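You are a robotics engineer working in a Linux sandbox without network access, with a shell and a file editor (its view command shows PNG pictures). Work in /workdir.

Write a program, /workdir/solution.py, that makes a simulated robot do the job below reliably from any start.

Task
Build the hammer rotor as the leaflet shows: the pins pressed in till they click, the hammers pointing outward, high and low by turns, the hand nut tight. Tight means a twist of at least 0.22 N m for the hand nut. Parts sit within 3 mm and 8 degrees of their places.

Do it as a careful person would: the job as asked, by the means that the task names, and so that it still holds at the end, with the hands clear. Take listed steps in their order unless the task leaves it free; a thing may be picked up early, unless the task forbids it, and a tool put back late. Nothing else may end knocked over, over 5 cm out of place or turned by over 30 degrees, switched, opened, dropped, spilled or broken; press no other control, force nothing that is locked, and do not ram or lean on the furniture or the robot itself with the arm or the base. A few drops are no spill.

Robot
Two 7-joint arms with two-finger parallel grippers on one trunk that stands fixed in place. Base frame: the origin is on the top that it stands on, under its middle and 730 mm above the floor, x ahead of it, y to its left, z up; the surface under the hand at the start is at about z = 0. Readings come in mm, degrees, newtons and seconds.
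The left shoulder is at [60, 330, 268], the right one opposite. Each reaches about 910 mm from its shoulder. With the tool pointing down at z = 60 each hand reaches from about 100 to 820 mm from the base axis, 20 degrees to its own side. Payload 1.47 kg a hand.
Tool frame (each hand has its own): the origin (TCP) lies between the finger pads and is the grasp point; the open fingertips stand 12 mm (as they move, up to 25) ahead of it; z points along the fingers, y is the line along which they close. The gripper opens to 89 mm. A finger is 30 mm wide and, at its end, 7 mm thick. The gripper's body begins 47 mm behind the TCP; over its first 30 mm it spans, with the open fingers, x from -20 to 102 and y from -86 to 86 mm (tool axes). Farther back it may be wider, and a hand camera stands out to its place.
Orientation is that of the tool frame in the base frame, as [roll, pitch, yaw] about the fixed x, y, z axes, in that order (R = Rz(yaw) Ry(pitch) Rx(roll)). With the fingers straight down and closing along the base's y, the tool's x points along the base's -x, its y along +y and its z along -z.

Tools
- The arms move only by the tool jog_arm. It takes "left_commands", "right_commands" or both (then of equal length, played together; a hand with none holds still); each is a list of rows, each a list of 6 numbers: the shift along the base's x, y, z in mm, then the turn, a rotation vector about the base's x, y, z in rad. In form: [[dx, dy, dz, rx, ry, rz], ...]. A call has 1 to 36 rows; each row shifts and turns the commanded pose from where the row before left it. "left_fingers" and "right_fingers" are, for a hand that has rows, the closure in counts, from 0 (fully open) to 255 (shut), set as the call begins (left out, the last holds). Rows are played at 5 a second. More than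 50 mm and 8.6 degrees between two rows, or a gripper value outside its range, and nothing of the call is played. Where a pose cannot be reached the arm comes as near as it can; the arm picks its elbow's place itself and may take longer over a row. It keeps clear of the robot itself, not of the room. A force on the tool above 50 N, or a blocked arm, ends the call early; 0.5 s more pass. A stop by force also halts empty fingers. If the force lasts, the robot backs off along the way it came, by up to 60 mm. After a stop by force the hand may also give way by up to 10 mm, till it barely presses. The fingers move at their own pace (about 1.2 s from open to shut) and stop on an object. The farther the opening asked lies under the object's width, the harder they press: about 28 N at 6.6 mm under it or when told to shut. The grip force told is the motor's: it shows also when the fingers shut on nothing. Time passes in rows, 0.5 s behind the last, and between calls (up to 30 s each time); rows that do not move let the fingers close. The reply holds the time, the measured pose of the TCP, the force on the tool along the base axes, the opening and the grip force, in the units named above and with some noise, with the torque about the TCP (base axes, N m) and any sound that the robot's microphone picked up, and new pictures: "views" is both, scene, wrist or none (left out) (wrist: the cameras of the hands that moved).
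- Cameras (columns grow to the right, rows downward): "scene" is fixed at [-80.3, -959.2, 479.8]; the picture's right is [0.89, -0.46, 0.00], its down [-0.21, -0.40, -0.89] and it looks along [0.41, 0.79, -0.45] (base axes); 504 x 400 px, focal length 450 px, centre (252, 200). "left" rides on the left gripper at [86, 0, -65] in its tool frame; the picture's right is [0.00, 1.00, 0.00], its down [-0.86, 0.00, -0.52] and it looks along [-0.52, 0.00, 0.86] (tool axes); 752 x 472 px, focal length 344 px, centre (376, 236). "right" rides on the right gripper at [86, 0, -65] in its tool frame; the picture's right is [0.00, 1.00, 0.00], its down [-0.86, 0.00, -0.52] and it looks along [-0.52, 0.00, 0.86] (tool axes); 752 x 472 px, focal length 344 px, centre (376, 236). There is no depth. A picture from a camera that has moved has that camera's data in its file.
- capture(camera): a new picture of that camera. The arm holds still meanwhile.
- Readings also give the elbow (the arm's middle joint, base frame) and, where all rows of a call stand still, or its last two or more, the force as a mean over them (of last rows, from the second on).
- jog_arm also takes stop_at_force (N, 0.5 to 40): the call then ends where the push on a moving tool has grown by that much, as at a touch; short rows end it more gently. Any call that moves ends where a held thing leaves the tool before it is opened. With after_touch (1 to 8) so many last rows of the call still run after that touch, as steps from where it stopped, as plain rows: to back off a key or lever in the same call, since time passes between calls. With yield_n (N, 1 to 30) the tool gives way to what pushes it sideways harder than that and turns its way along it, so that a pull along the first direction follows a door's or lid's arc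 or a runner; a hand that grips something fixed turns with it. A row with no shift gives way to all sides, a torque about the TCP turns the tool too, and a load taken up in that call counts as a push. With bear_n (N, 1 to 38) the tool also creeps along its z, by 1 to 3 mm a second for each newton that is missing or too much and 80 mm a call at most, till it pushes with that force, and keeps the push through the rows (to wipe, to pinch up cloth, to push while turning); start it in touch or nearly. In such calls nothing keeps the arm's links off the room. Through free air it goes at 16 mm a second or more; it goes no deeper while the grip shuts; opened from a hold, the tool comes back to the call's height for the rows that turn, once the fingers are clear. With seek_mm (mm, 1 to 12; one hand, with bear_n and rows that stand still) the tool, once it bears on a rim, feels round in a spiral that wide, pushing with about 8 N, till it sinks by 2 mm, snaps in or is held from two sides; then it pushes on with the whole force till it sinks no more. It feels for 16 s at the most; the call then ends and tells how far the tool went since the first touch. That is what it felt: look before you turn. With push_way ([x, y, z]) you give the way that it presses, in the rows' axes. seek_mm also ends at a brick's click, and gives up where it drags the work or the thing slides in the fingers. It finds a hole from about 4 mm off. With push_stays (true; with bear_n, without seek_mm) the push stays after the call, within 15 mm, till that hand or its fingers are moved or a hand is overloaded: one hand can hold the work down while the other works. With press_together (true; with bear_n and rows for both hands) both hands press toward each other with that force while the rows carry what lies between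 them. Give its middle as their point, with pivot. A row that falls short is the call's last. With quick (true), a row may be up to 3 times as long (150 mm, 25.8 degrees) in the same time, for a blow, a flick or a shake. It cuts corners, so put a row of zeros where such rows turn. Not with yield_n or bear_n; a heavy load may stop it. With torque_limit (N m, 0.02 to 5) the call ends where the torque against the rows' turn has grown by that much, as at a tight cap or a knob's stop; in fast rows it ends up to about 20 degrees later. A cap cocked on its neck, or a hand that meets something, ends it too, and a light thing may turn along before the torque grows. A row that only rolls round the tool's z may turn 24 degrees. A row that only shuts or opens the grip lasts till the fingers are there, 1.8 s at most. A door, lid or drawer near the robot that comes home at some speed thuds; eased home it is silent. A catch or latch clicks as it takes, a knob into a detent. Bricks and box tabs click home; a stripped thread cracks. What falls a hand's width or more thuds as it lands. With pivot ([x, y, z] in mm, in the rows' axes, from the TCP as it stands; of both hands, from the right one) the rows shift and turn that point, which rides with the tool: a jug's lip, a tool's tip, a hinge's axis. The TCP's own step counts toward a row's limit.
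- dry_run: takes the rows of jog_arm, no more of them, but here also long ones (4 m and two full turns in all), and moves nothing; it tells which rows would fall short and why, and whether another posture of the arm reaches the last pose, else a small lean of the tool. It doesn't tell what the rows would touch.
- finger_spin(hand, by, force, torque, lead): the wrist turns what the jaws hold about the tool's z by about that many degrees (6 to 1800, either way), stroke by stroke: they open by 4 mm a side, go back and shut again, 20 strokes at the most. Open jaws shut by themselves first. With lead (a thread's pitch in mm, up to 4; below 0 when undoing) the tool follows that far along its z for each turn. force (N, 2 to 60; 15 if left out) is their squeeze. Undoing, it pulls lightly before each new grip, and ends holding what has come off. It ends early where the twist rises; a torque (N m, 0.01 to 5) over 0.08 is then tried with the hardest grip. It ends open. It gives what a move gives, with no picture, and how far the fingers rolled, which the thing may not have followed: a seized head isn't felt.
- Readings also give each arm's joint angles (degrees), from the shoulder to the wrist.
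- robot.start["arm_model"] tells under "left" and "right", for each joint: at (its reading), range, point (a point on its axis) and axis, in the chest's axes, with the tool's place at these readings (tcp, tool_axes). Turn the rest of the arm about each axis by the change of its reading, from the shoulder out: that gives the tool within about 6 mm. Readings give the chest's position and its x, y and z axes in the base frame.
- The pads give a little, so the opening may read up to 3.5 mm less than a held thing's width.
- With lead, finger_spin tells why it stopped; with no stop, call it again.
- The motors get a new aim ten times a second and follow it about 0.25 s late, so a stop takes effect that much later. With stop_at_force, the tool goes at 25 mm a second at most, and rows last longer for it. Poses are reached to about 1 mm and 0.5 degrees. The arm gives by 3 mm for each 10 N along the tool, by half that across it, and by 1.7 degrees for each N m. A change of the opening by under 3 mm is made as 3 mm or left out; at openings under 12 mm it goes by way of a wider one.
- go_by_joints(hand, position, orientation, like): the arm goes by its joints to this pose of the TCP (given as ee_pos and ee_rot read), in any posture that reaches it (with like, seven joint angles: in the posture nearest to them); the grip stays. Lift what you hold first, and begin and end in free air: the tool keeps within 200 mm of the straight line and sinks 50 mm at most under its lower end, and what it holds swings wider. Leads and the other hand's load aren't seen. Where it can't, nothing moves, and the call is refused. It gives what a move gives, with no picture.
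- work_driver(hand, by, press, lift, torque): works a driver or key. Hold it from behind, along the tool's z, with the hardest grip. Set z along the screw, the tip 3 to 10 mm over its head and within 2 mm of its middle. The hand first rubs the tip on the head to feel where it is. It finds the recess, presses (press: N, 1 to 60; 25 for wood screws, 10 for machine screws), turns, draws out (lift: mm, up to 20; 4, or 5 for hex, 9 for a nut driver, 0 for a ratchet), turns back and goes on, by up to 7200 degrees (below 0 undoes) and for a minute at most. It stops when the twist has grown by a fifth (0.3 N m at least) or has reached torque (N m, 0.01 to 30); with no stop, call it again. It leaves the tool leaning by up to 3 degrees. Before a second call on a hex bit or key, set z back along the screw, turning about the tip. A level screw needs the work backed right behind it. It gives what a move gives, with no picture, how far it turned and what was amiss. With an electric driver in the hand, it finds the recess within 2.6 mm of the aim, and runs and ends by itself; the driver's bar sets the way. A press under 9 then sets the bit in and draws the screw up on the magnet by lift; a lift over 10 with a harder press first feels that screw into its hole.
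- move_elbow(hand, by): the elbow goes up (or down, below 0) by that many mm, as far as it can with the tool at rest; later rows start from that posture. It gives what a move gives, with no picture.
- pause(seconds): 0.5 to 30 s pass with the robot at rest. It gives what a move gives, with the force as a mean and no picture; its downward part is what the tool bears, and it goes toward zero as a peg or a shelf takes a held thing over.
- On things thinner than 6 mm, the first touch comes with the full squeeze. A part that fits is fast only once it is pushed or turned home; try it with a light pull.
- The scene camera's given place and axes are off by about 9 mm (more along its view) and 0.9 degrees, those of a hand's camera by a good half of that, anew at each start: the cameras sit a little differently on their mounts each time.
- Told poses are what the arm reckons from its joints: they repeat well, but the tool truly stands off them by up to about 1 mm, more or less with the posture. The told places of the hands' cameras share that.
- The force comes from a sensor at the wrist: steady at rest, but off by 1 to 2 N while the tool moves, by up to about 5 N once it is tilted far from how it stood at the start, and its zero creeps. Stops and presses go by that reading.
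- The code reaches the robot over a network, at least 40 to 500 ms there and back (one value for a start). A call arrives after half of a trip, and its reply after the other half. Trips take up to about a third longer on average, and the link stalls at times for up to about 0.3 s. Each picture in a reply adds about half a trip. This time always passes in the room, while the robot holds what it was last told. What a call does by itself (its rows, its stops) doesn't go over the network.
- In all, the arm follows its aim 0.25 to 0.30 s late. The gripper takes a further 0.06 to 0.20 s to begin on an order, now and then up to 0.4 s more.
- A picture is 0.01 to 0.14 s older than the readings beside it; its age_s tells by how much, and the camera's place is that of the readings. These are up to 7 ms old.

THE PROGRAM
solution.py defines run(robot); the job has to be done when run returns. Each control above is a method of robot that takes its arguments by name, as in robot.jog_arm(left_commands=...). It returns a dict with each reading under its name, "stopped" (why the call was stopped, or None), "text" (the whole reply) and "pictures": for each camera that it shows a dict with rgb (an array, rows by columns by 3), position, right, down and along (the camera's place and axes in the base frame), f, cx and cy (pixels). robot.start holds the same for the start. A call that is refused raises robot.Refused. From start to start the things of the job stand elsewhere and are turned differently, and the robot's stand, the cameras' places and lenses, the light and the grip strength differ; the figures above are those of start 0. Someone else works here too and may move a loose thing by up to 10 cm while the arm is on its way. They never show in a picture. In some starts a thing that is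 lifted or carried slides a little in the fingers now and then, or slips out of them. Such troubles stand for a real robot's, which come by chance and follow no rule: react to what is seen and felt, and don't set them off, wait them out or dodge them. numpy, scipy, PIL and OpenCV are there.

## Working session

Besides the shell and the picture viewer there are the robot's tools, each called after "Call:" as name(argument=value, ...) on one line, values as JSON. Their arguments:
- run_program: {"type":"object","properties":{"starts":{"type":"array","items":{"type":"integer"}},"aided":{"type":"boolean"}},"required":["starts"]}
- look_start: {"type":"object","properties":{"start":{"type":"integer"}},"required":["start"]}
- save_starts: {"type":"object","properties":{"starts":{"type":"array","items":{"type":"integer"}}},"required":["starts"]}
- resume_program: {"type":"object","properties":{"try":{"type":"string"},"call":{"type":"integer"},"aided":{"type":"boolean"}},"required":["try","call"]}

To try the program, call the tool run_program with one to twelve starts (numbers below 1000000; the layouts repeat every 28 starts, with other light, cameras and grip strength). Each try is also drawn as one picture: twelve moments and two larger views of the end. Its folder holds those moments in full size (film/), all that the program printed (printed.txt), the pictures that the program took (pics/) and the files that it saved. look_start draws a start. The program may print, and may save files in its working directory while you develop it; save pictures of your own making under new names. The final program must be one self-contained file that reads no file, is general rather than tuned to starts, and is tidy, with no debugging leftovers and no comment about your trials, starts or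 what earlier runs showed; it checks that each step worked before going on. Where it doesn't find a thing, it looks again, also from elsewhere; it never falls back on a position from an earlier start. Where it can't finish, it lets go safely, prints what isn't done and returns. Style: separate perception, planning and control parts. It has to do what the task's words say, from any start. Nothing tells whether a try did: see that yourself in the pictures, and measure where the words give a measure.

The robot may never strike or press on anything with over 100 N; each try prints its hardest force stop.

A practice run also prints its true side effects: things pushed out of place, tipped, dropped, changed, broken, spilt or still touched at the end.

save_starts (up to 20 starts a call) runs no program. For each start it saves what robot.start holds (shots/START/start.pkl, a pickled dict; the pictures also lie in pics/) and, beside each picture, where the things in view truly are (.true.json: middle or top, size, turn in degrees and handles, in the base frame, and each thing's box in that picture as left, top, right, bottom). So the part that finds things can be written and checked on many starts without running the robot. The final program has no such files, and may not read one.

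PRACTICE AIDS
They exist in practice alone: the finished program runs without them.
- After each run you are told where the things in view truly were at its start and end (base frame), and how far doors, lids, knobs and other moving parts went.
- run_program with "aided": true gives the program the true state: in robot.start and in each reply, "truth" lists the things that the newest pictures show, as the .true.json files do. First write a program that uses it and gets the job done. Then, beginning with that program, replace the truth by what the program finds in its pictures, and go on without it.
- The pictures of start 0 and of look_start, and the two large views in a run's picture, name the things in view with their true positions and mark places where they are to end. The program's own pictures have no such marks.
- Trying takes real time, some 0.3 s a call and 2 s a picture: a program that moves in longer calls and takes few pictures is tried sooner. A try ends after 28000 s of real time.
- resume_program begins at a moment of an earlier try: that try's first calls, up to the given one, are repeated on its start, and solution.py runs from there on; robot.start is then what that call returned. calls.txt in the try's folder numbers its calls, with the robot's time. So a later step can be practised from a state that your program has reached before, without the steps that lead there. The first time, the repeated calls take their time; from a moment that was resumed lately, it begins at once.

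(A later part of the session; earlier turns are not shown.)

View /workdir/v/a.png

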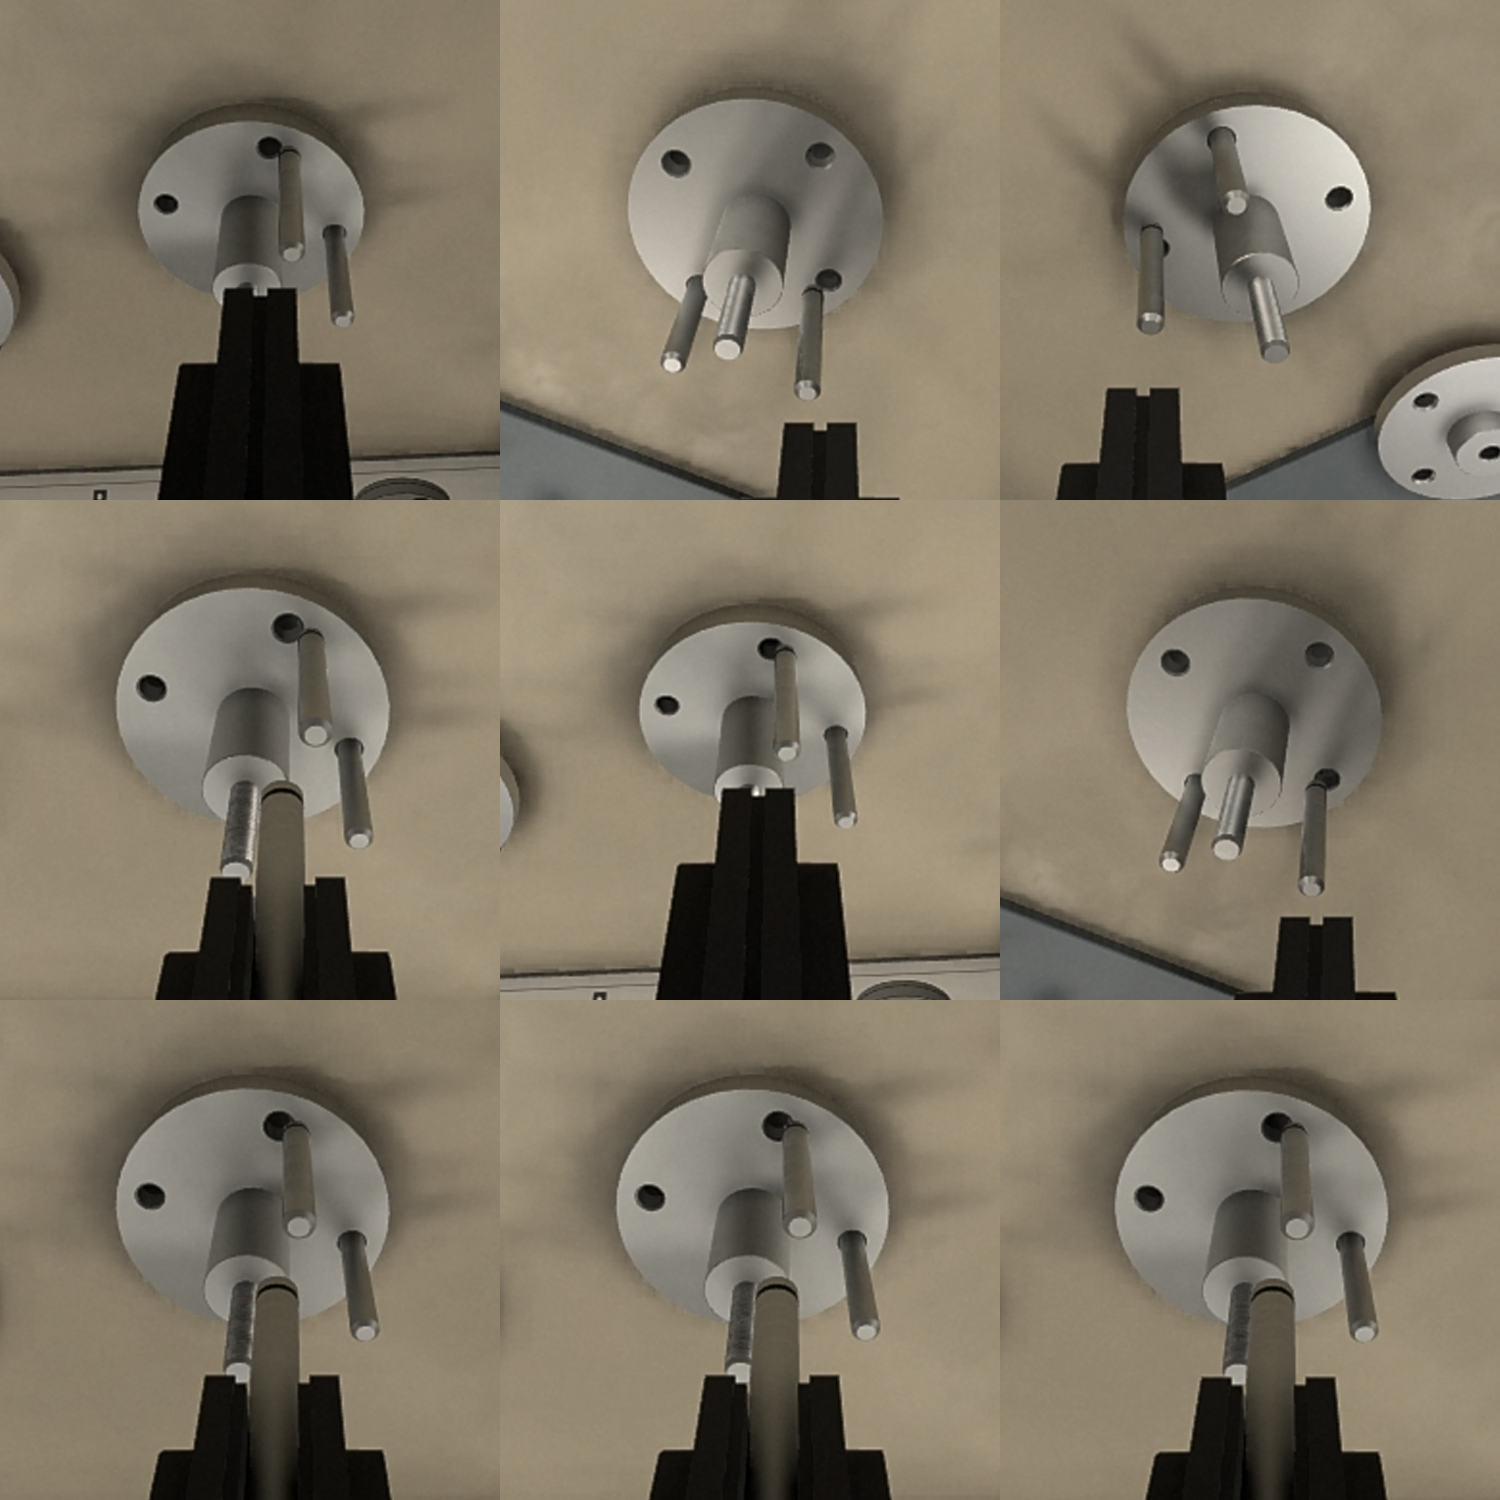

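```bash
cd /workdir; cat src/25_find.py
```

```text
FLAT = freedom((4, 4, 0), (0, 0, 5))
FREE = freedom((4, 4, 4), (15, 15, 15))
SEEN = 0.35
CLEARLY_SEEN = 0.5
COLOURS = {SHORT: "brass", LONG: "dark", NUT: "red"}
YAWS = {DISC: range(0, 90, 5), HAMMER: range(0, 180, 5), WASHER: [0], NUT: [0]}
# Tilts and heights at which a round part leans on the edge of a board.
LEANING_ON_BOARD = {SHORT: ((26, 9.3), (38, 10)), LONG: ((-72, 15),), NUT: ((18, 13),)}
# How a part rests on the rotor: distance from the hub, height of its foot, turn from the radial line, and tilts.
ON_ROTOR = {DISC: ((70, 0, 0, range(22, 80, 7)), (115, 0, 0, range(22, 80, 7))),
            PIN: ((32, FLANGE_TOP, 90, [90]), (60, 0, 180, range(40, 77, 6)))}


def correlate(image, kernel):
    return cv2.filter2D(image.astype(np.float32), -1, kernel.astype(np.float32), borderType=cv2.BORDER_CONSTANT)


def is_table(colours):
    return (np.abs(colours[..., 1]) < 0.095) & (np.abs(colours[..., 2]) < 0.065) & (colours[..., 0] > -0.9)


class TableTop:
    """Where the table top was seen, in 2 mm cells from the corner low."""

    def __init__(self, bare, low):
        self.bare, self.low = bare, low
        wide = cv2.morphologyEx(bare.astype(np.uint8), cv2.MORPH_OPEN, np.ones((9, 9)))
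        self.outline = cv2.convexHull((low + 2 * np.argwhere(wide | (not wide.any()))).astype(np.float32))

    def is_bare(self, point, radius):
        """Whether nothing but table top shows round that point."""
        cells = ((point[:2] + grid(radius, 2)[:, :2] - self.low) / 2).round().astype(int)
        return np.all((cells >= 0) & (cells < self.bare.shape)) and self.bare[tuple(cells.T)].mean() > 0.97

    def bears(self, point):
        return cv2.pointPolygonTest(self.outline, (float(point[0]), float(point[1])), True) > 5


class Survey:
    """Several views, laid over each other on a rectangle of the table."""

    def __init__(self, views, low, high):
        self.views, self.low, self.high = views, np.array(low, float), np.array(high, float)
        self.free = [255 * view.free_of_fingers().astype(np.uint8) for view in views]

    def cell_counts(self, step):
        return tuple(int(count) for count in np.ceil((self.high - self.low) / step))

    def layers(self, step, z, image_of, reach=math.inf):
        """Yields each view, the window of cells that it covers at height z, its image there and its valid cells."""
        for view, free in zip(self.views, self.free):
            camera = view.camera
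            corners = view.on_level(view.size * np.array([[0, 0], [0, 1], [1, 0], [1, 1]]), z)[:, :2]
            corners = (np.clip(corners, camera.p[:2] - reach, camera.p[:2] + reach) - self.low) / step
            first, last = np.clip([corners.min(0), corners.max(0)], 0, self.cell_counts(step)).astype(int)
            rows, columns = map(int, last - first)
            if min(rows, columns) < 4:
                continue
            lens = np.array([[view.focal, 0, view.centre[0]], [0, view.focal, view.centre[1]], [0, 0, 1]])
            origin = (*(self.low + step * first), z) - camera.p
            warp = lens @ camera.R.T @ np.column_stack([(0, step, 0), (step, 0, 0), origin])
            flags = cv2.INTER_LINEAR | cv2.WARP_INVERSE_MAP
            image, valid = (cv2.warpPerspective(source, warp, (columns, rows), flags=flags)
                            for source in (image_of(view), free))
            yield view, tuple(map(slice, first, last)), image, cv2.erode(valid, np.ones((3, 3))) == 255

    @cached_property
    def colour_maps(self):
        """For each 2 mm cell its median colour (NaN where no view shows it), and whether any view shows table there."""
        stack = np.full((len(self.views), *self.cell_counts(2), 3), 127, np.int8)
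        count, table = np.zeros(self.cell_counts(2), int), np.zeros(self.cell_counts(2), bool)
        for layer, (_, window, image, valid) in zip(stack, self.layers(2, BOARD_TOP, View.colours)):
            layer[window][valid] = np.clip(np.round(50 * image[valid]), -126, 126)
            count[window] += valid
            table[window] |= valid & is_table(image)
        stack.sort(0)
        middle = sum(np.take_along_axis(stack, rank[None, ..., None], 0)[0] / np.float32(100)
                     for rank in ((count - 1) // 2, count // 2))
        return np.where(count[..., None] > 0, middle, np.nan), table

    @property
    def colours(self):
        return self.colour_maps[0]

    @cached_property
    def table(self):
        return TableTop(is_table(self.colours), self.low)

    def edge_map(self, z):
        """Mean edge direction of the views at height z, in 1.25 mm cells."""
        total = np.zeros((*self.cell_counts(1.25), 2), np.float32)
        count = np.full((*self.cell_counts(1.25), 1), 0.5, np.float32)
        for view, window, image, valid in self.layers(1.25, z, lambda view: view.tones, 480):
            total[window] += edge_directions(image, view.grain)[0] * valid[..., None]
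            count[window] += valid[..., None]
        return total / count

    def peaks(self, score_maps, step, count, apart):
        """Yields (score, number of the map, position) of the highest peaks in a series of score maps."""
        best, layer = np.full(self.cell_counts(step), -1, np.float32), np.zeros(self.cell_counts(step), np.uint8)
        for number, scores in enumerate(score_maps):
            layer[scores > best] = number
            np.maximum(best, scores, out=best)
        for _ in range(count):
            cell = np.unravel_index(best.argmax(), best.shape)
            yield best[cell], layer[cell], self.low + step * np.array(cell)
            cv2.circle(best, (int(cell[1]), int(cell[0])), int(apart / step), -1.0, -1)

    def outline_peaks(self, shape, rest, yaws, count):
        """Poses at which the edges that the shape shows from above are found best."""
        local, tangents = shape.edges(rest.into(rest.p + 1e5 * UP))
        heights = rest.out(local)[:, 2]
        z = np.sort(heights)[len(heights) // 2]
        keep, half = np.abs(heights - z) < 2, int(shape.extent / 1.25) + 2
        edges = cv2.split(self.edge_map(z))

        def scores(yaw):
            R = about_z(yaw) @ rest.R
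            cells = tuple(((local[keep] @ R.T)[:, :2] / 1.25 + half).round().astype(int).T)
            tx, ty, _ = (tangents[keep] @ R.T).T
            kernels = np.zeros((2, 2 * half + 1, 2 * half + 1))
            np.add.at(kernels[0], cells, (tx * tx - ty * ty) / len(tx))
            np.add.at(kernels[1], cells, -2 * tx * ty / len(tx))
            return sum(map(correlate, edges, kernels))

        return [Pose(np.array([*place, rest.p[2]]), about_z(yaws[layer]) @ rest.R)
                for score, layer, place in self.peaks(map(scores, yaws), 1.25, count, 20) if score > 0.2]

    def likeness(self, colour):
        """From 0 to 1 for each cell: how clearly it is "brass", "red", "dark", or "gleam" (a thin bright streak)."""
        light, warm, green = cv2.split(np.nan_to_num(self.colours))
        if colour == "gleam":
            brush = cv2.getStructuringElement(cv2.MORPH_ELLIPSE, (7, 7))
            return np.clip(cv2.morphologyEx(light, cv2.MORPH_TOPHAT, brush) / 0.4, 0, 1)
        if colour == "dark":
            around = cv2.medianBlur(np.clip(160 + 50 * light, 0, 255).astype(np.uint8), 41) / np.float32(50) - 3.2
            return np.clip((around - light - 0.25) / 0.9, 0, 1) * (warm < 0.08)
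        return np.clip((warm - 0.1) / 0.3, 0, 1) * ((green < -0.2) if colour == "red" else (green > -0.15))

    def spots(self, colour, radius):
        """Level poses at the middles of the patches of that colour and about that radius."""
        likeness = cv2.GaussianBlur(self.likeness(colour), (0, 0), radius / 3)
        likeness *= likeness >= cv2.dilate(likeness, np.ones((5, 5)))
        return [upright(*place, 0) for score, _, place in self.peaks([likeness], 2, 300, 14) if score > 0.15]

    def streaks(self, colour, half_length, half_width):
        """Level poses along the streaks of that colour and about that size."""
        mask, x, y = np.sqrt(self.likeness(colour)), half_length, half_width
        regions = [(mask, -x, -x / 3, -y, y), (mask, -x / 3, x / 3, -y, y), (mask, x / 3, x, -y, y),
                   (1 - 0.7 * mask, -x, x, y + 2, y + 8), (1 - 0.7 * mask, -x, x, -y - 8, -y - 2),
                   (1 - 0.7 * mask, x + 3, x + 13, -y, y), (1 - 0.7 * mask, -x - 13, -x - 3, -y, y)]
        return [pose for _, pose in self.best_rectangle(regions, range(0, 180, 6), 300, 16, step=2)]

    def best_rectangle(self, regions, yaws, count, apart, step=4):
        """Poses at which each (mask, x0, x1, y0, y1) of the regions is filled best by its mask, with their scores."""
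        half = int(max(math.hypot(max(map(abs, r[1:3])), max(map(abs, r[3:]))) for r in regions) / step) + 1
        ticks = step * np.arange(-half, half + 1.0)
        cells = np.stack([*np.meshgrid(ticks, ticks, indexing="ij"), np.zeros((len(ticks),) * 2)], -1)
        masks = [mask[::step // 2, ::step // 2] for mask, *_ in regions]

        def scores(yaw):
            x, y, _ = np.moveaxis(cells @ about_z(yaw), -1, 0)
            kernels = [(x >= x0) & (x <= x1) & (y >= y0) & (y <= y1) for _, x0, x1, y0, y1 in regions]
            return math.prod(correlate(mask, kernel / kernel.sum()) for mask, kernel in zip(masks, kernels))

        return [(score, upright(*place, 0, yaws[layer]))
                for score, layer, place in self.peaks(map(scores, yaws), step, count, apart)]

    def views_of(self, point, blockers=(), most=5):
        """The nearest views in which the point is in plain sight."""
        seeing = []
        for view, free in zip(self.views, self.free):
            pixel, eye = view.project(point), view.camera.p
            if (view.inside(pixel, 12) and free[int(pixel[1]), int(pixel[0])]
                    and not any(thing.hides([point], eye)[0] for thing in blockers if thing.shape is LEAFLET)):
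                seeing.append(view)
        return sorted(seeing, key=lambda view: length(view.camera.p - point))[:most]


def find_hub(views):
    """Rough pose of the bare hub from single views, so that the cameras need not be calibrated; or None."""
    sightings = []
    for view in views:
        middle = view.on_level(view.centre, 0)[:2]
        for spot in Survey([view], middle - 400, middle + 400).outline_peaks(FLANGE, upright(0, 0, 0), [0], 2):
            pose = best_slide([view], HUB, [spot @ upright(0, 0, 0, yaw) for yaw in range(0, 90, 3)], grid(3, 1))
            hub = hub_in_view(view, pose, 10)
            spindle = judge([view], SPINDLE, hub.pose)
            if hub.points > 200 and hub.quality > 0.45 and spindle.points > 50 and spindle.quality > 0.3:
                sightings.append((hub.quality * spindle.quality, hub.pose))
    if not sightings:
        return None
    _, best = max(sightings, key=lambda sighting: sighting[0] * sum(
        merit for merit, pose in sightings if length(pose.p - sighting[1].p) < 30))
    return upright(*best.p[:2], 0, best.yaw)


def find_boards(survey):
    """The two grey boards with their sockets, rails and pedestal."""
    unseen = 0.4 * np.isnan(survey.colours[..., 0])
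    grey, table = (survey.colours[..., 1] < -0.18) + unseen, is_table(survey.colours) + unseen
    x, y = BOARD.solids[0].high[:2]
    regions = [(grey, -x, x, -y, y)] * 2 + [(table, x, x + 16, -y, y), (table, -x - 16, -x, -y, y),
                                            (table, -x, x, y, y + 16), (table, -x, x, -y - 16, -y)]
    things = []
    for score, pose in survey.best_rectangle(regions, range(0, 180, 3), 2, 200):
        if score < 0.08:
            continue
        views = survey.views_of(pose.p, most=6)
        pose = refine(views, BOARD, pose, FLAT, reaches=(7, 4, 2.5, 1.5)).pose
        shape, pose = max(itertools.product((SOCKETS, RAILS), (pose, pose @ upright(0, 0, 0, 180))),
                          key=lambda choice: judge(views, *choice).quality)
        things += [Thing(BOARD, pose), Thing(shape, pose)] + [Thing(PEDESTAL, pose)] * (shape is RAILS)
    return things


def find_leaflet(survey, boards):
    """The leaflet's stand: a straight foot with table before it and at both ends, and a sheet rising from it."""
    colours, table = survey.colour_maps
    paper = (colours[..., 1] < -0.08).astype(np.uint8)
    for board in boards:
        corners = (board.surface()[:, 1::-1] - survey.low[::-1]) / 2
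        cv2.fillConvexPoly(paper, cv2.convexHull(corners.astype(np.int32)), 0)
    w = LEAFLET_WIDTH / 2
    regions = [(paper, 4, 40, -w, -w / 3), (paper, 4, 40, -w / 3, w / 3), (paper, 4, 40, w / 3, w),
               (table, -20, 4, -w, w), (1 - paper, -20, 4, -w, w),
               (table, 4, 40, w, w + 28), (table, 4, 40, -w - 28, -w)]
    faces = [best_slide(survey.views, SHEET, [Pose(foot.p, foot.R @ about_z(yaw) @ about_y(-LEAFLET_SLOPE))
                                              for yaw in range(-3, 4)], grid(24, 2))
             for score, foot in survey.best_rectangle(regions, range(0, 360, 3), 5, 60) if score > 0.05]
    fits = [refine(survey.views, SHEET, face, FLAT, reaches=(5, 3, 2)) for face in faces]
    return [Thing(LEAFLET, fit.pose) for fit in sorted(fits, key=lambda fit: (0.1 - fit.quality) * fit.points)[:1]]


def find_fixtures(survey):
    boards = find_boards(survey)
    return boards + find_leaflet(survey, boards)


def members(things):
    """The hub and the parts on it, in the base frame, if the rotor is among the things."""
    return [Thing(member.shape, thing.pose @ member.pose)
            for thing in things if isinstance(thing.shape, Group) for member in thing.shape.members]


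def supports(things):
    """Those of the things, and of the rotor's members, that have a level top: each with the height of that top."""
    tops = {BOARD: BOARD_TOP, RAILS: RAIL_TOP, PEDESTAL: RAIL_TOP}
    found = [(thing, tops[thing.shape]) for thing in things if thing.shape in tops]
    tops = {HUB: FLANGE_TOP, HAMMER: HAMMER.top, DISC: DISC.solids[1].z1}
    return found + [(part, round(part.pose.p[2] + tops[part.shape])) for part in members(things) if part.shape in tops]


def support_heights(points, things):
    """For each point, the height of the top that a part would lie on there."""
    flat = np.asarray(points) * [1, 1, 0]
    heights = [z * (thing.distance(flat + (z - 2) * UP) < 0) for thing, z in supports(things)]
    return np.max([flat[..., 2]] + heights, axis=0)


def lowest(shape, pose):
    return pose.out(shape.surface)[:, 2].min()


def laid(shape, spot, turns, things):
    """The part in each of the turns, on each of the tops near the spot."""
    heights = set(support_heights(spot.p + grid(shape.extent + 6, 5), things))
    poses = [Pose(spot.p * [1, 1, 0], spot.R @ R) for R in turns]
    return [pose.raised(z - lowest(shape, pose)) for pose in poses for z in heights]


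def tipped(tilts, step=15):
    """Turns by each of the tilts, to sides that are about a step apart."""
    return [about_z(yaw) @ about_y(tilt) @ about_z(-yaw) for tilt in tilts
< truncated lines 275-279 >
... ways in which a part may have been laid out at one place."""
    if shape is PIN:
        for rack in (thing for thing in things if thing.shape is SOCKETS):
            yield from ([rack.pose @ upright(x, y, BOARD_TOP - PIN.bottom)] for x, y in SOCKET_PLACES)
    elif shape in COLOURS:
        boards = [thing for thing in things if thing.shape is BOARD]
        lying = [about_z(yaw) @ about_y(90) for yaw in range(0, 360 if shape is NUT else 180, 15)]
        turns = tipped((0, 180) if shape is NUT else (0,)) + lying
        for spot in survey.spots(COLOURS[shape], shape.solids[0].radius):
            ring = 20 * circle(1, 24)[0]
            downhill = -support_heights(spot.p + ring, boards) @ ring
            yield laid(shape, spot, turns, boards) + [
                Pose(spot.p + z * UP, about_z(heading(downhill)) @ about_y(tilt))
                for tilt, z in LEANING_ON_BOARD[shape] if length(downhill) > 1]
    else:
        rest = upright(0, 0, (BOARD_TOP if shape is DISC else RAIL_TOP) - shape.bottom)
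        yield from ([pose] for pose in survey.outline_peaks(shape, rest, YAWS[shape], PART_COUNTS[shape] + 3))


def fallen_poses(survey, shape, things):
    """Like usual_poses, for a part that has fallen and may lean on anything."""
    def free(spots, most=6):
        return itertools.islice((spot for spot in spots if is_free(survey, spot.p, things)), most)

    searches = []
    if shape is PIN:
        streaks = [spot @ upright(0, aside, 0)
                   for spot in free(survey.streaks("gleam", 32, 2.5)) for aside in (-4, 0, 4)]
        searches.append((streaks, [about_y(tilt) for tilt in range(50, 131, 5)]))
        searches += [(free(survey.outline_peaks(PIN, upright(0, 0, z - PIN.bottom), [0], 20)), [np.eye(3)])
                     for z in (0, BOARD_TOP)]
    if shape is HAMMER:
        angles = itertools.product((-7, 0, 7), range(-27, 28, 9), (-40, -20, 0, 20, 40, 90))
        turns = [about_z(yaw) @ about_y(pitch) @ about_x(roll) for yaw, pitch, roll in angles]
        searches.append((free(survey.streaks("dark", 28, 10)), turns))
    if shape in COLOURS:
        turns = tipped(range(0, 181 if shape is NUT else 91, 18), 18)
        searches.append((free(survey.spots(COLOURS[shape], shape.solids[0].radius), 10), turns))
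    if shape in YAWS:
        turns = tipped((0, 7, 14, 21), 7) if shape is DISC else tipped((0, 12) if shape is HAMMER else (0, 15, 30))
        for z in {0, 4, 12} | {z for _, z in supports(things)}:
            peaks = survey.outline_peaks(shape, upright(0, 0, z - shape.bottom), YAWS[shape], 4 + PART_COUNTS[shape])
            searches.append((free(peaks, 2), turns))
    return (laid(shape, spot, turns, things) for spots, turns in searches for spot in spots)


def propped_poses(survey, shape, things):
    """Like usual_poses, for a part that leans on the rotor or lies on its flange."""
    for hub in (part.pose.p for part in members(things) if part.shape is HUB and shape in ON_ROTOR):
        views, tried = survey.views_of(hub + 40 * UP, things, most=4), []
        for (radius, floor, across, tilts), bearing in itertools.product(ON_ROTOR[shape], range(0, 360, 8)):
            spot = upright(*(hub + radius * level(bearing)), bearing + across)
            tried += [slide(views, shape, pose.raised(floor), grid(32, 2))
                      for pose in laid(shape, spot, map(about_y, tilts), [])]
        for _, pose in sorted(tried, key=lambda result: -result[0])[:6]:
            pose = refine(views, shape, pose, FREE, reaches=(8, 5, 3) if shape is DISC else (3,)).pose
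            yield [pose @ upright(0, 0, 0, yaw) for yaw in YAWS.get(shape, [0])]


def is_free(survey, point, things):
    """Whether a place is on the table, in sight, and not taken by one of the things."""
    height = support_heights(point, things)
    over = point * [1, 1, 0] + np.outer([height + 3, height + 10], UP)
    return ((height > 0 or survey.table.bears(point)) and len(survey.views_of(over[1], things)) >= 2
            and all(thing.distance(over).min() > 0 for thing in things if thing.shape is not SOCKETS))


def along_pin(views, pose, heights, sideways=0.0):
    """Lightness, for each view, of the pin's near side at those heights on it and so far off its axis."""
    rows = []
    for view in views:
        toward = unit(pose.into(view.camera.p) * [1, 1, 0])
        points = np.outer(heights, UP) + 4.9 * toward + sideways * np.cross(UP, toward)
        rows.append(sample(view.tones, view.project(pose.out(points))[None])[0, :, 0] / TONE_UNIT)
    return np.array(rows)


def gleam(views, pose):
    """From 0 to 1: how much of a lying pin's back is brighter than both its flanks."""
    left, back, right = (np.array([along_pin(views, pose, range(-26, 27, 4), side) for side in sides])
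                         for sides in ((-6.5, -5), (-1.5, 0, 1.5), (5, 6.5)))
    return np.clip((back.max(0) - np.maximum(left.min(0), right.min(0))) / 0.2, 0, 1).mean()


def allow_for_shine(views, shape, fit):
    """A pin mirrors what is round it, so that its outline is faint; when it lies, its gleam tells more."""
    if shape is not PIN:
        return fit
    return replace(fit, quality=fit.quality * (0.6 + gleam(views, fit.pose) if fit.pose.tilt > 30 else 1.3))


def ring_shade(views, pose):
    """How much darker a pin at that pose is where its snap ring sits than on both sides of it."""
    line = along_pin(views, pose, SNAP_RING - 0.5 + np.arange(-3, 3.1, 0.75))
    return (np.minimum(line[:, :3].max(1), line[:, -3:].max(1)) - line[:, 3:-3].min(1)).mean()


def ring_shift(views, pose, first, last):
    """How far along itself, between first and last, a pin lies from that pose; None if its ring does not show."""
    shade, shift = max((ring_shade(views, pose @ upright(0, 0, shift)), shift) for shift in np.arange(first, last, 0.5))
    return shift if shade > 0.12 else None


def ring_down(views, pose, blockers):
    """The pose of a pin, turned end for end if need be, at which the snap ring shows at its foot."""
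    shifts = np.outer(np.arange(-7, 7.1, 0.5), pose.R[:, 2]) * (pose.tilt > 30)
    ends = (slide(views, PIN, Pose(pose.p, pose.R @ about_x(flip)), shifts, blockers)[1] for flip in (0, 180))
    return max(ends, key=lambda end: ring_shade(views, end) + judge(views, PIN, end, blockers).quality)


def squared(pose):
    """The nearest pose at which a part's axis is upright or level."""
    axis = pose.R[:, 2]
    square = np.sign(axis[2]) * UP if pose.tilt < 45 else unit(axis * [1, 1, 0])
    return Pose(pose.p, turn(swing(axis, square)) @ pose.R)


def settle(views, shape, pose, blockers):
    """Fits a part freely, then sets it on the top that bears it; squarely, unless something props it up."""
    pose = refine(views, shape, pose, FREE, blockers, (3, 2, 1.5)).pose
    props = [thing for thing in blockers if thing.surface()[:, 2].max() > lowest(shape, pose) + 4.5]
    is_propped = bool(gap(Thing(shape, pose), props) < 4)
    heights = set(support_heights(pose.out(shape.surface), blockers))
    fits = []
    for R, bonus in [(squared(pose).R, 0.05)] + [(pose.R, 0.0)] * is_propped:
        foot = lowest(shape, Pose(pose.p, R))
        rise = min((z - foot for z in heights), key=abs)
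        fit = refine(views, shape, Pose(pose.p + rise * (rise > -4) * UP, R), FLAT, blockers, (2, 1.5))
        fits.append((fit.quality + bonus, fit))
    fit = max(fits, key=lambda rated: rated[0])[1]
    in_socket = any(thing.shape is SOCKETS and thing.distance(fit.pose.p - 25 * UP) < 0 for thing in blockers)
    if shape is PIN and not in_socket:
        fit = judge(views, PIN, ring_down(views, fit.pose, blockers), blockers)
    return allow_for_shine(views, shape, fit)


def overlaps(thing, others):
    """Whether the thing would stick deep in one of the others, or is one of them seen again."""
    points = np.vstack([thing.surface(), thing.pose.p])
    twins = [other for other in others + members(others) if other.shape is thing.shape]
    return (any(thing.distance(twin.pose.p) < 6 for twin in twins)
            or any(other.distance(points).min() < -3.0 or thing.distance(other.pose.p) < 1
                   for other in others if not (thing.shape is PIN and other.shape is SOCKETS)))


def sightings(survey, shape, groups, things, doubts):
    """Yields (merit, part) for the best fits in each group of poses; a place that proved wrong before counts less."""
    for poses in groups:
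        if is_free(survey, poses[0].p, things):
            views = survey.views_of(poses[0].p, things)
            shifts = grid(10 if len(poses) > 1 and shape is not PIN else 2.6, 1.25)
            tried = sorted((slide(views, shape, pose, shifts) for pose in poses), key=lambda result: -result[0])
            for fit in (settle(views, shape, pose, things) for score, pose in tried[:3] if score > 0.17):
                if fit.quality > SEEN and fit.points > 50:
                    doubt = 0.1 * sum(length(fit.pose.p - place) < 10 for place in doubts)
                    yield fit.quality * fit.points / (fit.points + 20) - doubt, Thing(shape, fit.pose)


def find_parts(survey, things, wanted, known=(), doubts=()):
    """The wanted number of loose parts of each shape; the search widens until all are seen clearly."""
    def lacks(parts, shape):
        return sum(part.shape is shape for part in parts) < wanted[shape]

    def choose(least):
        parts = []
        for merit, part in sorted(seen, key=lambda sighting: -sighting[0]):
            if merit > least and lacks(parts, part.shape) and not overlaps(part, things + parts):
                parts.append(part)
        return parts

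    def last_poses(survey, shape, things):
        return [[part.pose] for part in known if part.shape is shape]

    seen, clear = [], []
    for search, shape in itertools.product((last_poses, usual_poses, fallen_poses, propped_poses), wanted):
        if lacks(clear, shape):
            seen += sightings(survey, shape, search(survey, shape, things + clear), things + clear, doubts)
            clear = choose(CLEARLY_SEEN)
    return choose(-math.inf)


def track(views, thing, blockers=(), radius=12):
    """Fit of a thing that is looked for on its support, within radius of where it was."""
    shifted = best_slide(views, thing.shape, [thing.pose], grid(radius, 1), blockers)
    stayed, moved = (allow_for_shine(views, thing.shape, refine(views, thing.shape, pose, FLAT, blockers, (5, 3, 1.5)))
                     for pose in (thing.pose, shifted))
    fit = moved if moved.quality > stayed.quality + 0.06 else stayed
    if thing.shape is PIN and fit.pose.tilt > 80:
        return replace(fit, pose=fit.pose @ upright(0, 0, ring_shift(views, fit.pose, -8, 8) or 0))
    return fit


def find_rotor(survey, rotor):
    """Fit of the partly built rotor, wherever the survey shows it; its spindle tells it from the loose disc."""
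    def merit(fit):
        views = survey.views_of(fit.pose.p + 40 * UP, most=3)
        spindle = judge(views, SPINDLE, fit.pose, [Thing(rotor.shape, fit.pose)])
        change = length(fit.pose.p - rotor.pose.p) / 2000 + abs(wrap(fit.pose.yaw - rotor.pose.yaw)) / 9000
        return (fit.quality + 0.5 * spindle.quality) * (fit.points > 200) - change

    plate = next((member for member in rotor.shape.members if member.shape is DISC), Thing(FLANGE, upright(0, 0, 0)))
    fits = [track(survey.views_of(rotor.pose.p + 40 * UP, most=3), rotor)]
    for spot in survey.outline_peaks(plate.shape, plate.pose, [0], 3):
        views = survey.views_of(spot.p, most=3)
        pose = best_slide(views, rotor.shape, [upright(*spot.p[:2], 0, yaw) for yaw in range(0, 180, 3)], grid(3, 1))
        fits += [refine(views, rotor.shape, pose @ upright(0, 0, 0, quarter), FLAT) for quarter in (0, 90, 180, 270)]
    return max(fits, key=merit)


def find_load(view, load, blockers):
    """Fit, in the tool frame, of the held part. A pin's snap ring tells whether, and how far, it has slid."""
    if load.shape is PIN and (shift := ring_shift([view], view.tool @ load.pose, -27, 14)) is not None:
        if -3.5 < shift < 2:
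            return Fit(load.pose, CLEARLY_SEEN)
        if view.tool.tilt < 15 or abs(shift) < 8:
            load = Thing(PIN, load.pose @ upright(0, 0, shift))
    return fit_load(view, load, blockers)


def fit_load(view, load, blockers):
    """Like find_load, by the outline alone; the farther it seems to have slid, the plainer that has to be."""
    start, y = view.tool @ load.pose, view.tool.R[:, 1]
    x, pads = unit(np.cross(y, UP)), view.tool.out([0, 0, fingertip(view.opening) - 6])

    def slip(fit):
        across = (fit.pose.p - start.p) @ np.cross(y, unit(start.p - view.camera.p))
        return abs(across), math.degrees(length(swing(fit.pose.R[:, 2], start.R[:, 2])))

    def merit(fit):
        return (fit.quality - 0.3) * min(fit.points / max(stayed.points, 1), 1) - 0.008 * sum(slip(fit))

    basis = freedom((0.3, 0.5, 2), (1, 3, 1), np.column_stack([x, y, UP]))
    stayed, fits = refine([view], load.shape, start, basis, blockers), []
    for angle in range(-32, 33, 8):
        R = turn(math.radians(angle) * y)
        pivoted = Pose(pads + R @ (start.p - pads), R @ start.R)
        _, pose = slide([view], load.shape, pivoted, grid(10, 0.7, x / 12, UP), blockers)
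        fits.append(refine([view], load.shape, pose, basis, blockers))
    moved = max(fits, key=merit)
    fit = moved if merit(moved) > merit(stayed) + 0.06 else stayed
    shift, angle = slip(fit)
    return replace(fit, pose=view.tool.inverse() @ fit.pose if shift > 1.3 or angle > 4.5 else load.pose)


def pin_lean(view, rotor, load):
    """How far the head of the pin under a held spacer or hammer stands aside; the pins have play in their holes."""
    if load.shape in (SHORT, LONG, HAMMER):
        pin = min((part.pose for part in members([rotor]) if part.shape is PIN),
                  key=lambda pose: length(pose.p - load.pose.p))
        _, head = slide([view], PIN_HEAD, pin, grid(3.6, 0.4), [load])
        fit = refine([view], PIN_HEAD, head, FLAT, [load], (1.5,))
        if fit.quality > SEEN and fit.points > 30:
            return fit.pose.p - pin.p
    return np.zeros(3)


def find_seated(views, part, rotor):
    """Fit, in the hub's frame, of a part on its seat; a hammer may have swung and sagged on its pin."""
    pose, others = rotor.pose @ part.pose, [rotor]
    if part.shape is HAMMER:
        tried = [(slide(views, HAMMER, swung(pose, angle, sag), grid(1, 1), others), abs(angle))
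                 for angle in range(-110, 111, 2) for sag in (0, 4, 8)]
        (_, pose), _ = max(tried, key=lambda trial: trial[0][0] - min(trial[1], 30) / 400)
    elif part.shape is NUT:
        pose = best_slide(views, NUT, [pose.raised(dz) for dz in np.arange(0, 12, 0.5)], grid(1, 1), others)
    fit = refine(views, part.shape, pose, freedom((1, 1, 2), (3, 3, 4), pose.R), others, (5, 3, 1.5))
    return replace(fit, pose=rotor.pose.inverse() @ fit.pose)
```

```bash
cd /workdir; cat src/15_shapes.py; cat t44.py
```

```text
def mouths(radius, half_height, x=0.0):
    return [Ring(radius, side * half_height, side, x) for side in (1, -1)]


PIN_CIRCLE = 42.0
FLANGE_TOP = 18.0
BOSS_TOP = 67.0
SHAFT_TOP = 106.6
BOARD_TOP = 8.0
RAIL_TOP = 15.0
HAMMER_HOLE = 18.0
SNAP_RING = -29.3
HOLES = [PIN_CIRCLE * level(90 * k) for k in range(4)]
SOCKET_PLACES = [(84.0, y) for y in (-84.0, -28.0, 28.0, 84.0)]

# The hub and the boards have their origin on the table, the loose parts in their middle.
HUB = Shape("rotor hub",
            [Cylinder(55, 0, FLANGE_TOP, rims=(False, True)), Cylinder(15, FLANGE_TOP, BOSS_TOP),
             Cylinder(5, BOSS_TOP, SHAFT_TOP, rims=(False, False))],
            [Ring(6.0, FLANGE_TOP, 1, x, y) for x, y, _ in HOLES] + [Ring(3.8, SHAFT_TOP)])
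FLANGE = Shape("flange", HUB.solids[:1])
SPINDLE = Shape("spindle", HUB.solids[1:])
PIN = Shape("pin", [Cylinder(4.9, SNAP_RING, 32.8), Cylinder(3.3, -35, 35)])
PIN_HEAD = Shape("pin head", [Cylinder(4.9, 20, 32.8, rims=(False, True)), Cylinder(3.3, 30, 35, rims=(False, True))])
LONG = Shape("long spacer", [Cylinder(9.75, -14.6, 14.6), Cylinder(9, -15, 15, rims=None)], mouths(5.4, 14.6))
SHORT = Shape("short spacer", [Cylinder(9.75, -4.6, 4.6), Cylinder(9, -5, 5, rims=None)], mouths(5.4, 4.6))
HAMMER = Shape("hammer", [Block((-29, -11, -4), (29, 11, 4))],
               mouths(5.8, 4, HAMMER_HOLE) + mouths(5.8, 4, -HAMMER_HOLE))
DISC = Shape("rotor disc", [Cylinder(17.7, -2, 12), Cylinder(55, -12, -2)],
             [Ring(5.5, 12)] + [Ring(6.7, -2, 1, x, y) for x, y, _ in HOLES])
WASHER = Shape("washer", [Cylinder(16.8, -2, 2)], mouths(5.6, 2))
NUT = Shape("hand nut", [Cylinder(19.9, -3, 8), Cylinder(9.3, -8, -3)], mouths(5.1, 8))
PART_COUNTS = {DISC: 1, HAMMER: 4, WASHER: 1, NUT: 1, PIN: 4, SHORT: 4, LONG: 4}

BOARD = Shape("board", [Block((-149.6, -119.5, 0), (149.6, 119.5, BOARD_TOP))])
SOCKETS = Shape("sockets", [Cylinder(10.5, BOARD_TOP, 23.8, x, y) for x, y in SOCKET_PLACES],
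                [Ring(6.1, 23.8, 1, x, y) for x, y in SOCKET_PLACES])
RAILS = Shape("rails", [Block((x - 3, -108, BOARD_TOP), (x + 3, 108, RAIL_TOP)) for x in (-107.5, -72.5)])
PEDESTAL = Shape("pedestal", [Cylinder(12, BOARD_TOP, RAIL_TOP, 20, -70)])

# The leaflet's x runs up its face from the middle of its foot; the stand lies behind that face.
LEAFLET_WIDTH, LEAFLET_SLOPE = 414.0, 61.0
SHEET = Shape("sheet", [Block((0, -LEAFLET_WIDTH / 2, -1), (308, LEAFLET_WIDTH / 2, 0))])
LEAFLET = Shape("leaflet", [Block((0, -LEAFLET_WIDTH / 2, -180), (310, LEAFLET_WIDTH / 2, 0))])

ARM_FOOT = Shape("arm foot", [Cylinder(65, 0, 16), Cylinder(50, 16, 170), Cylinder(72, 170, 330)])
TRUNK = Shape("trunk", [Cylinder(58, 0, 130), Cylinder(35, 130, 600, x=-20)])
HAND_CAMERA = np.array([86.0, 0.0, -65.0])
PAD_HALF_WIDTH = 15.5
WIDEST = 89.0


def swung(hammer, angle, sag=0.0):
    """Pose of a hammer once it has swung about its pin, and sagged over the rim of its spacer."""
    return (hammer @ upright(-HAMMER_HOLE, 0, 0, angle) @ Pose(np.array([8.0, 0, -4]), about_y(sag))
            @ upright(HAMMER_HOLE - 8, 0, 4))


def fingertip(opening):
    """How far the fingertips stand ahead of the TCP at that opening."""
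    return float(np.interp(opening, [0, 8, 19, 33, 47, 68, 89], [24.6, 25.0, 25.2, 24.7, 23.3, 19.4, 12.6]))


def finger_shape(opening, margin=0.0):
    tip, inner = fingertip(opening), opening / 2
    solids = []
    for side in (1, -1):
        for half_width, thickness, back, front in ((PAD_HALF_WIDTH, 7, tip - 60, tip), (11, 15, tip - 75, tip - 8)):
            y0, y1 = sorted((side * inner, side * (inner + thickness)))
            solids.append(Block(np.array([-half_width, y0, back]) - margin, np.array([half_width, y1, front]) + margin))
    return Shape("fingers", solids)


@cache
def gripper_shape(opening):
    """Fingers, knuckles, body, camera and its bracket, in the tool frame."""
    knuckle, root, inner = 54 + 0.4 * opening, fingertip(opening) - 40, opening / 2
    spans = ((inner, inner + 22, root - 14, root), (min(inner, 10), knuckle, -90, root - 14))
    links = [Block((-16, min(side * near, side * far), back), (16, max(side * near, side * far), front))
             for near, far, back, front in spans for side in (1, -1)]
    return Shape("gripper", finger_shape(opening).solids + links + [
        Block((-29, -56, -80), (29, 56, -47)), Block((-39, -56, -200), (39, 56, -80)),
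        Block((68, -17, -95), (110, 17, -52)), Block((29, -7, -130), (85, 7, -80))])


from t20 import *
V=list(loadrun('029').values())
job=loadjob('026_start288',145)
t=time.time(); job.lookout.read_table(V[:21]); print(time.time()-t)
S=Survey(V[:21],*TABLE)
for p in job.world.loose(PIN): print(p.pose.p,p.pose.R[:,2],allow_for_shine(S.views_of(p.pose.p),PIN,judge(S.views_of(p.pose.p),PIN,p.pose,[job.world.rotor])).quality)
print(plans(job,job.world.loose(PIN)))
```

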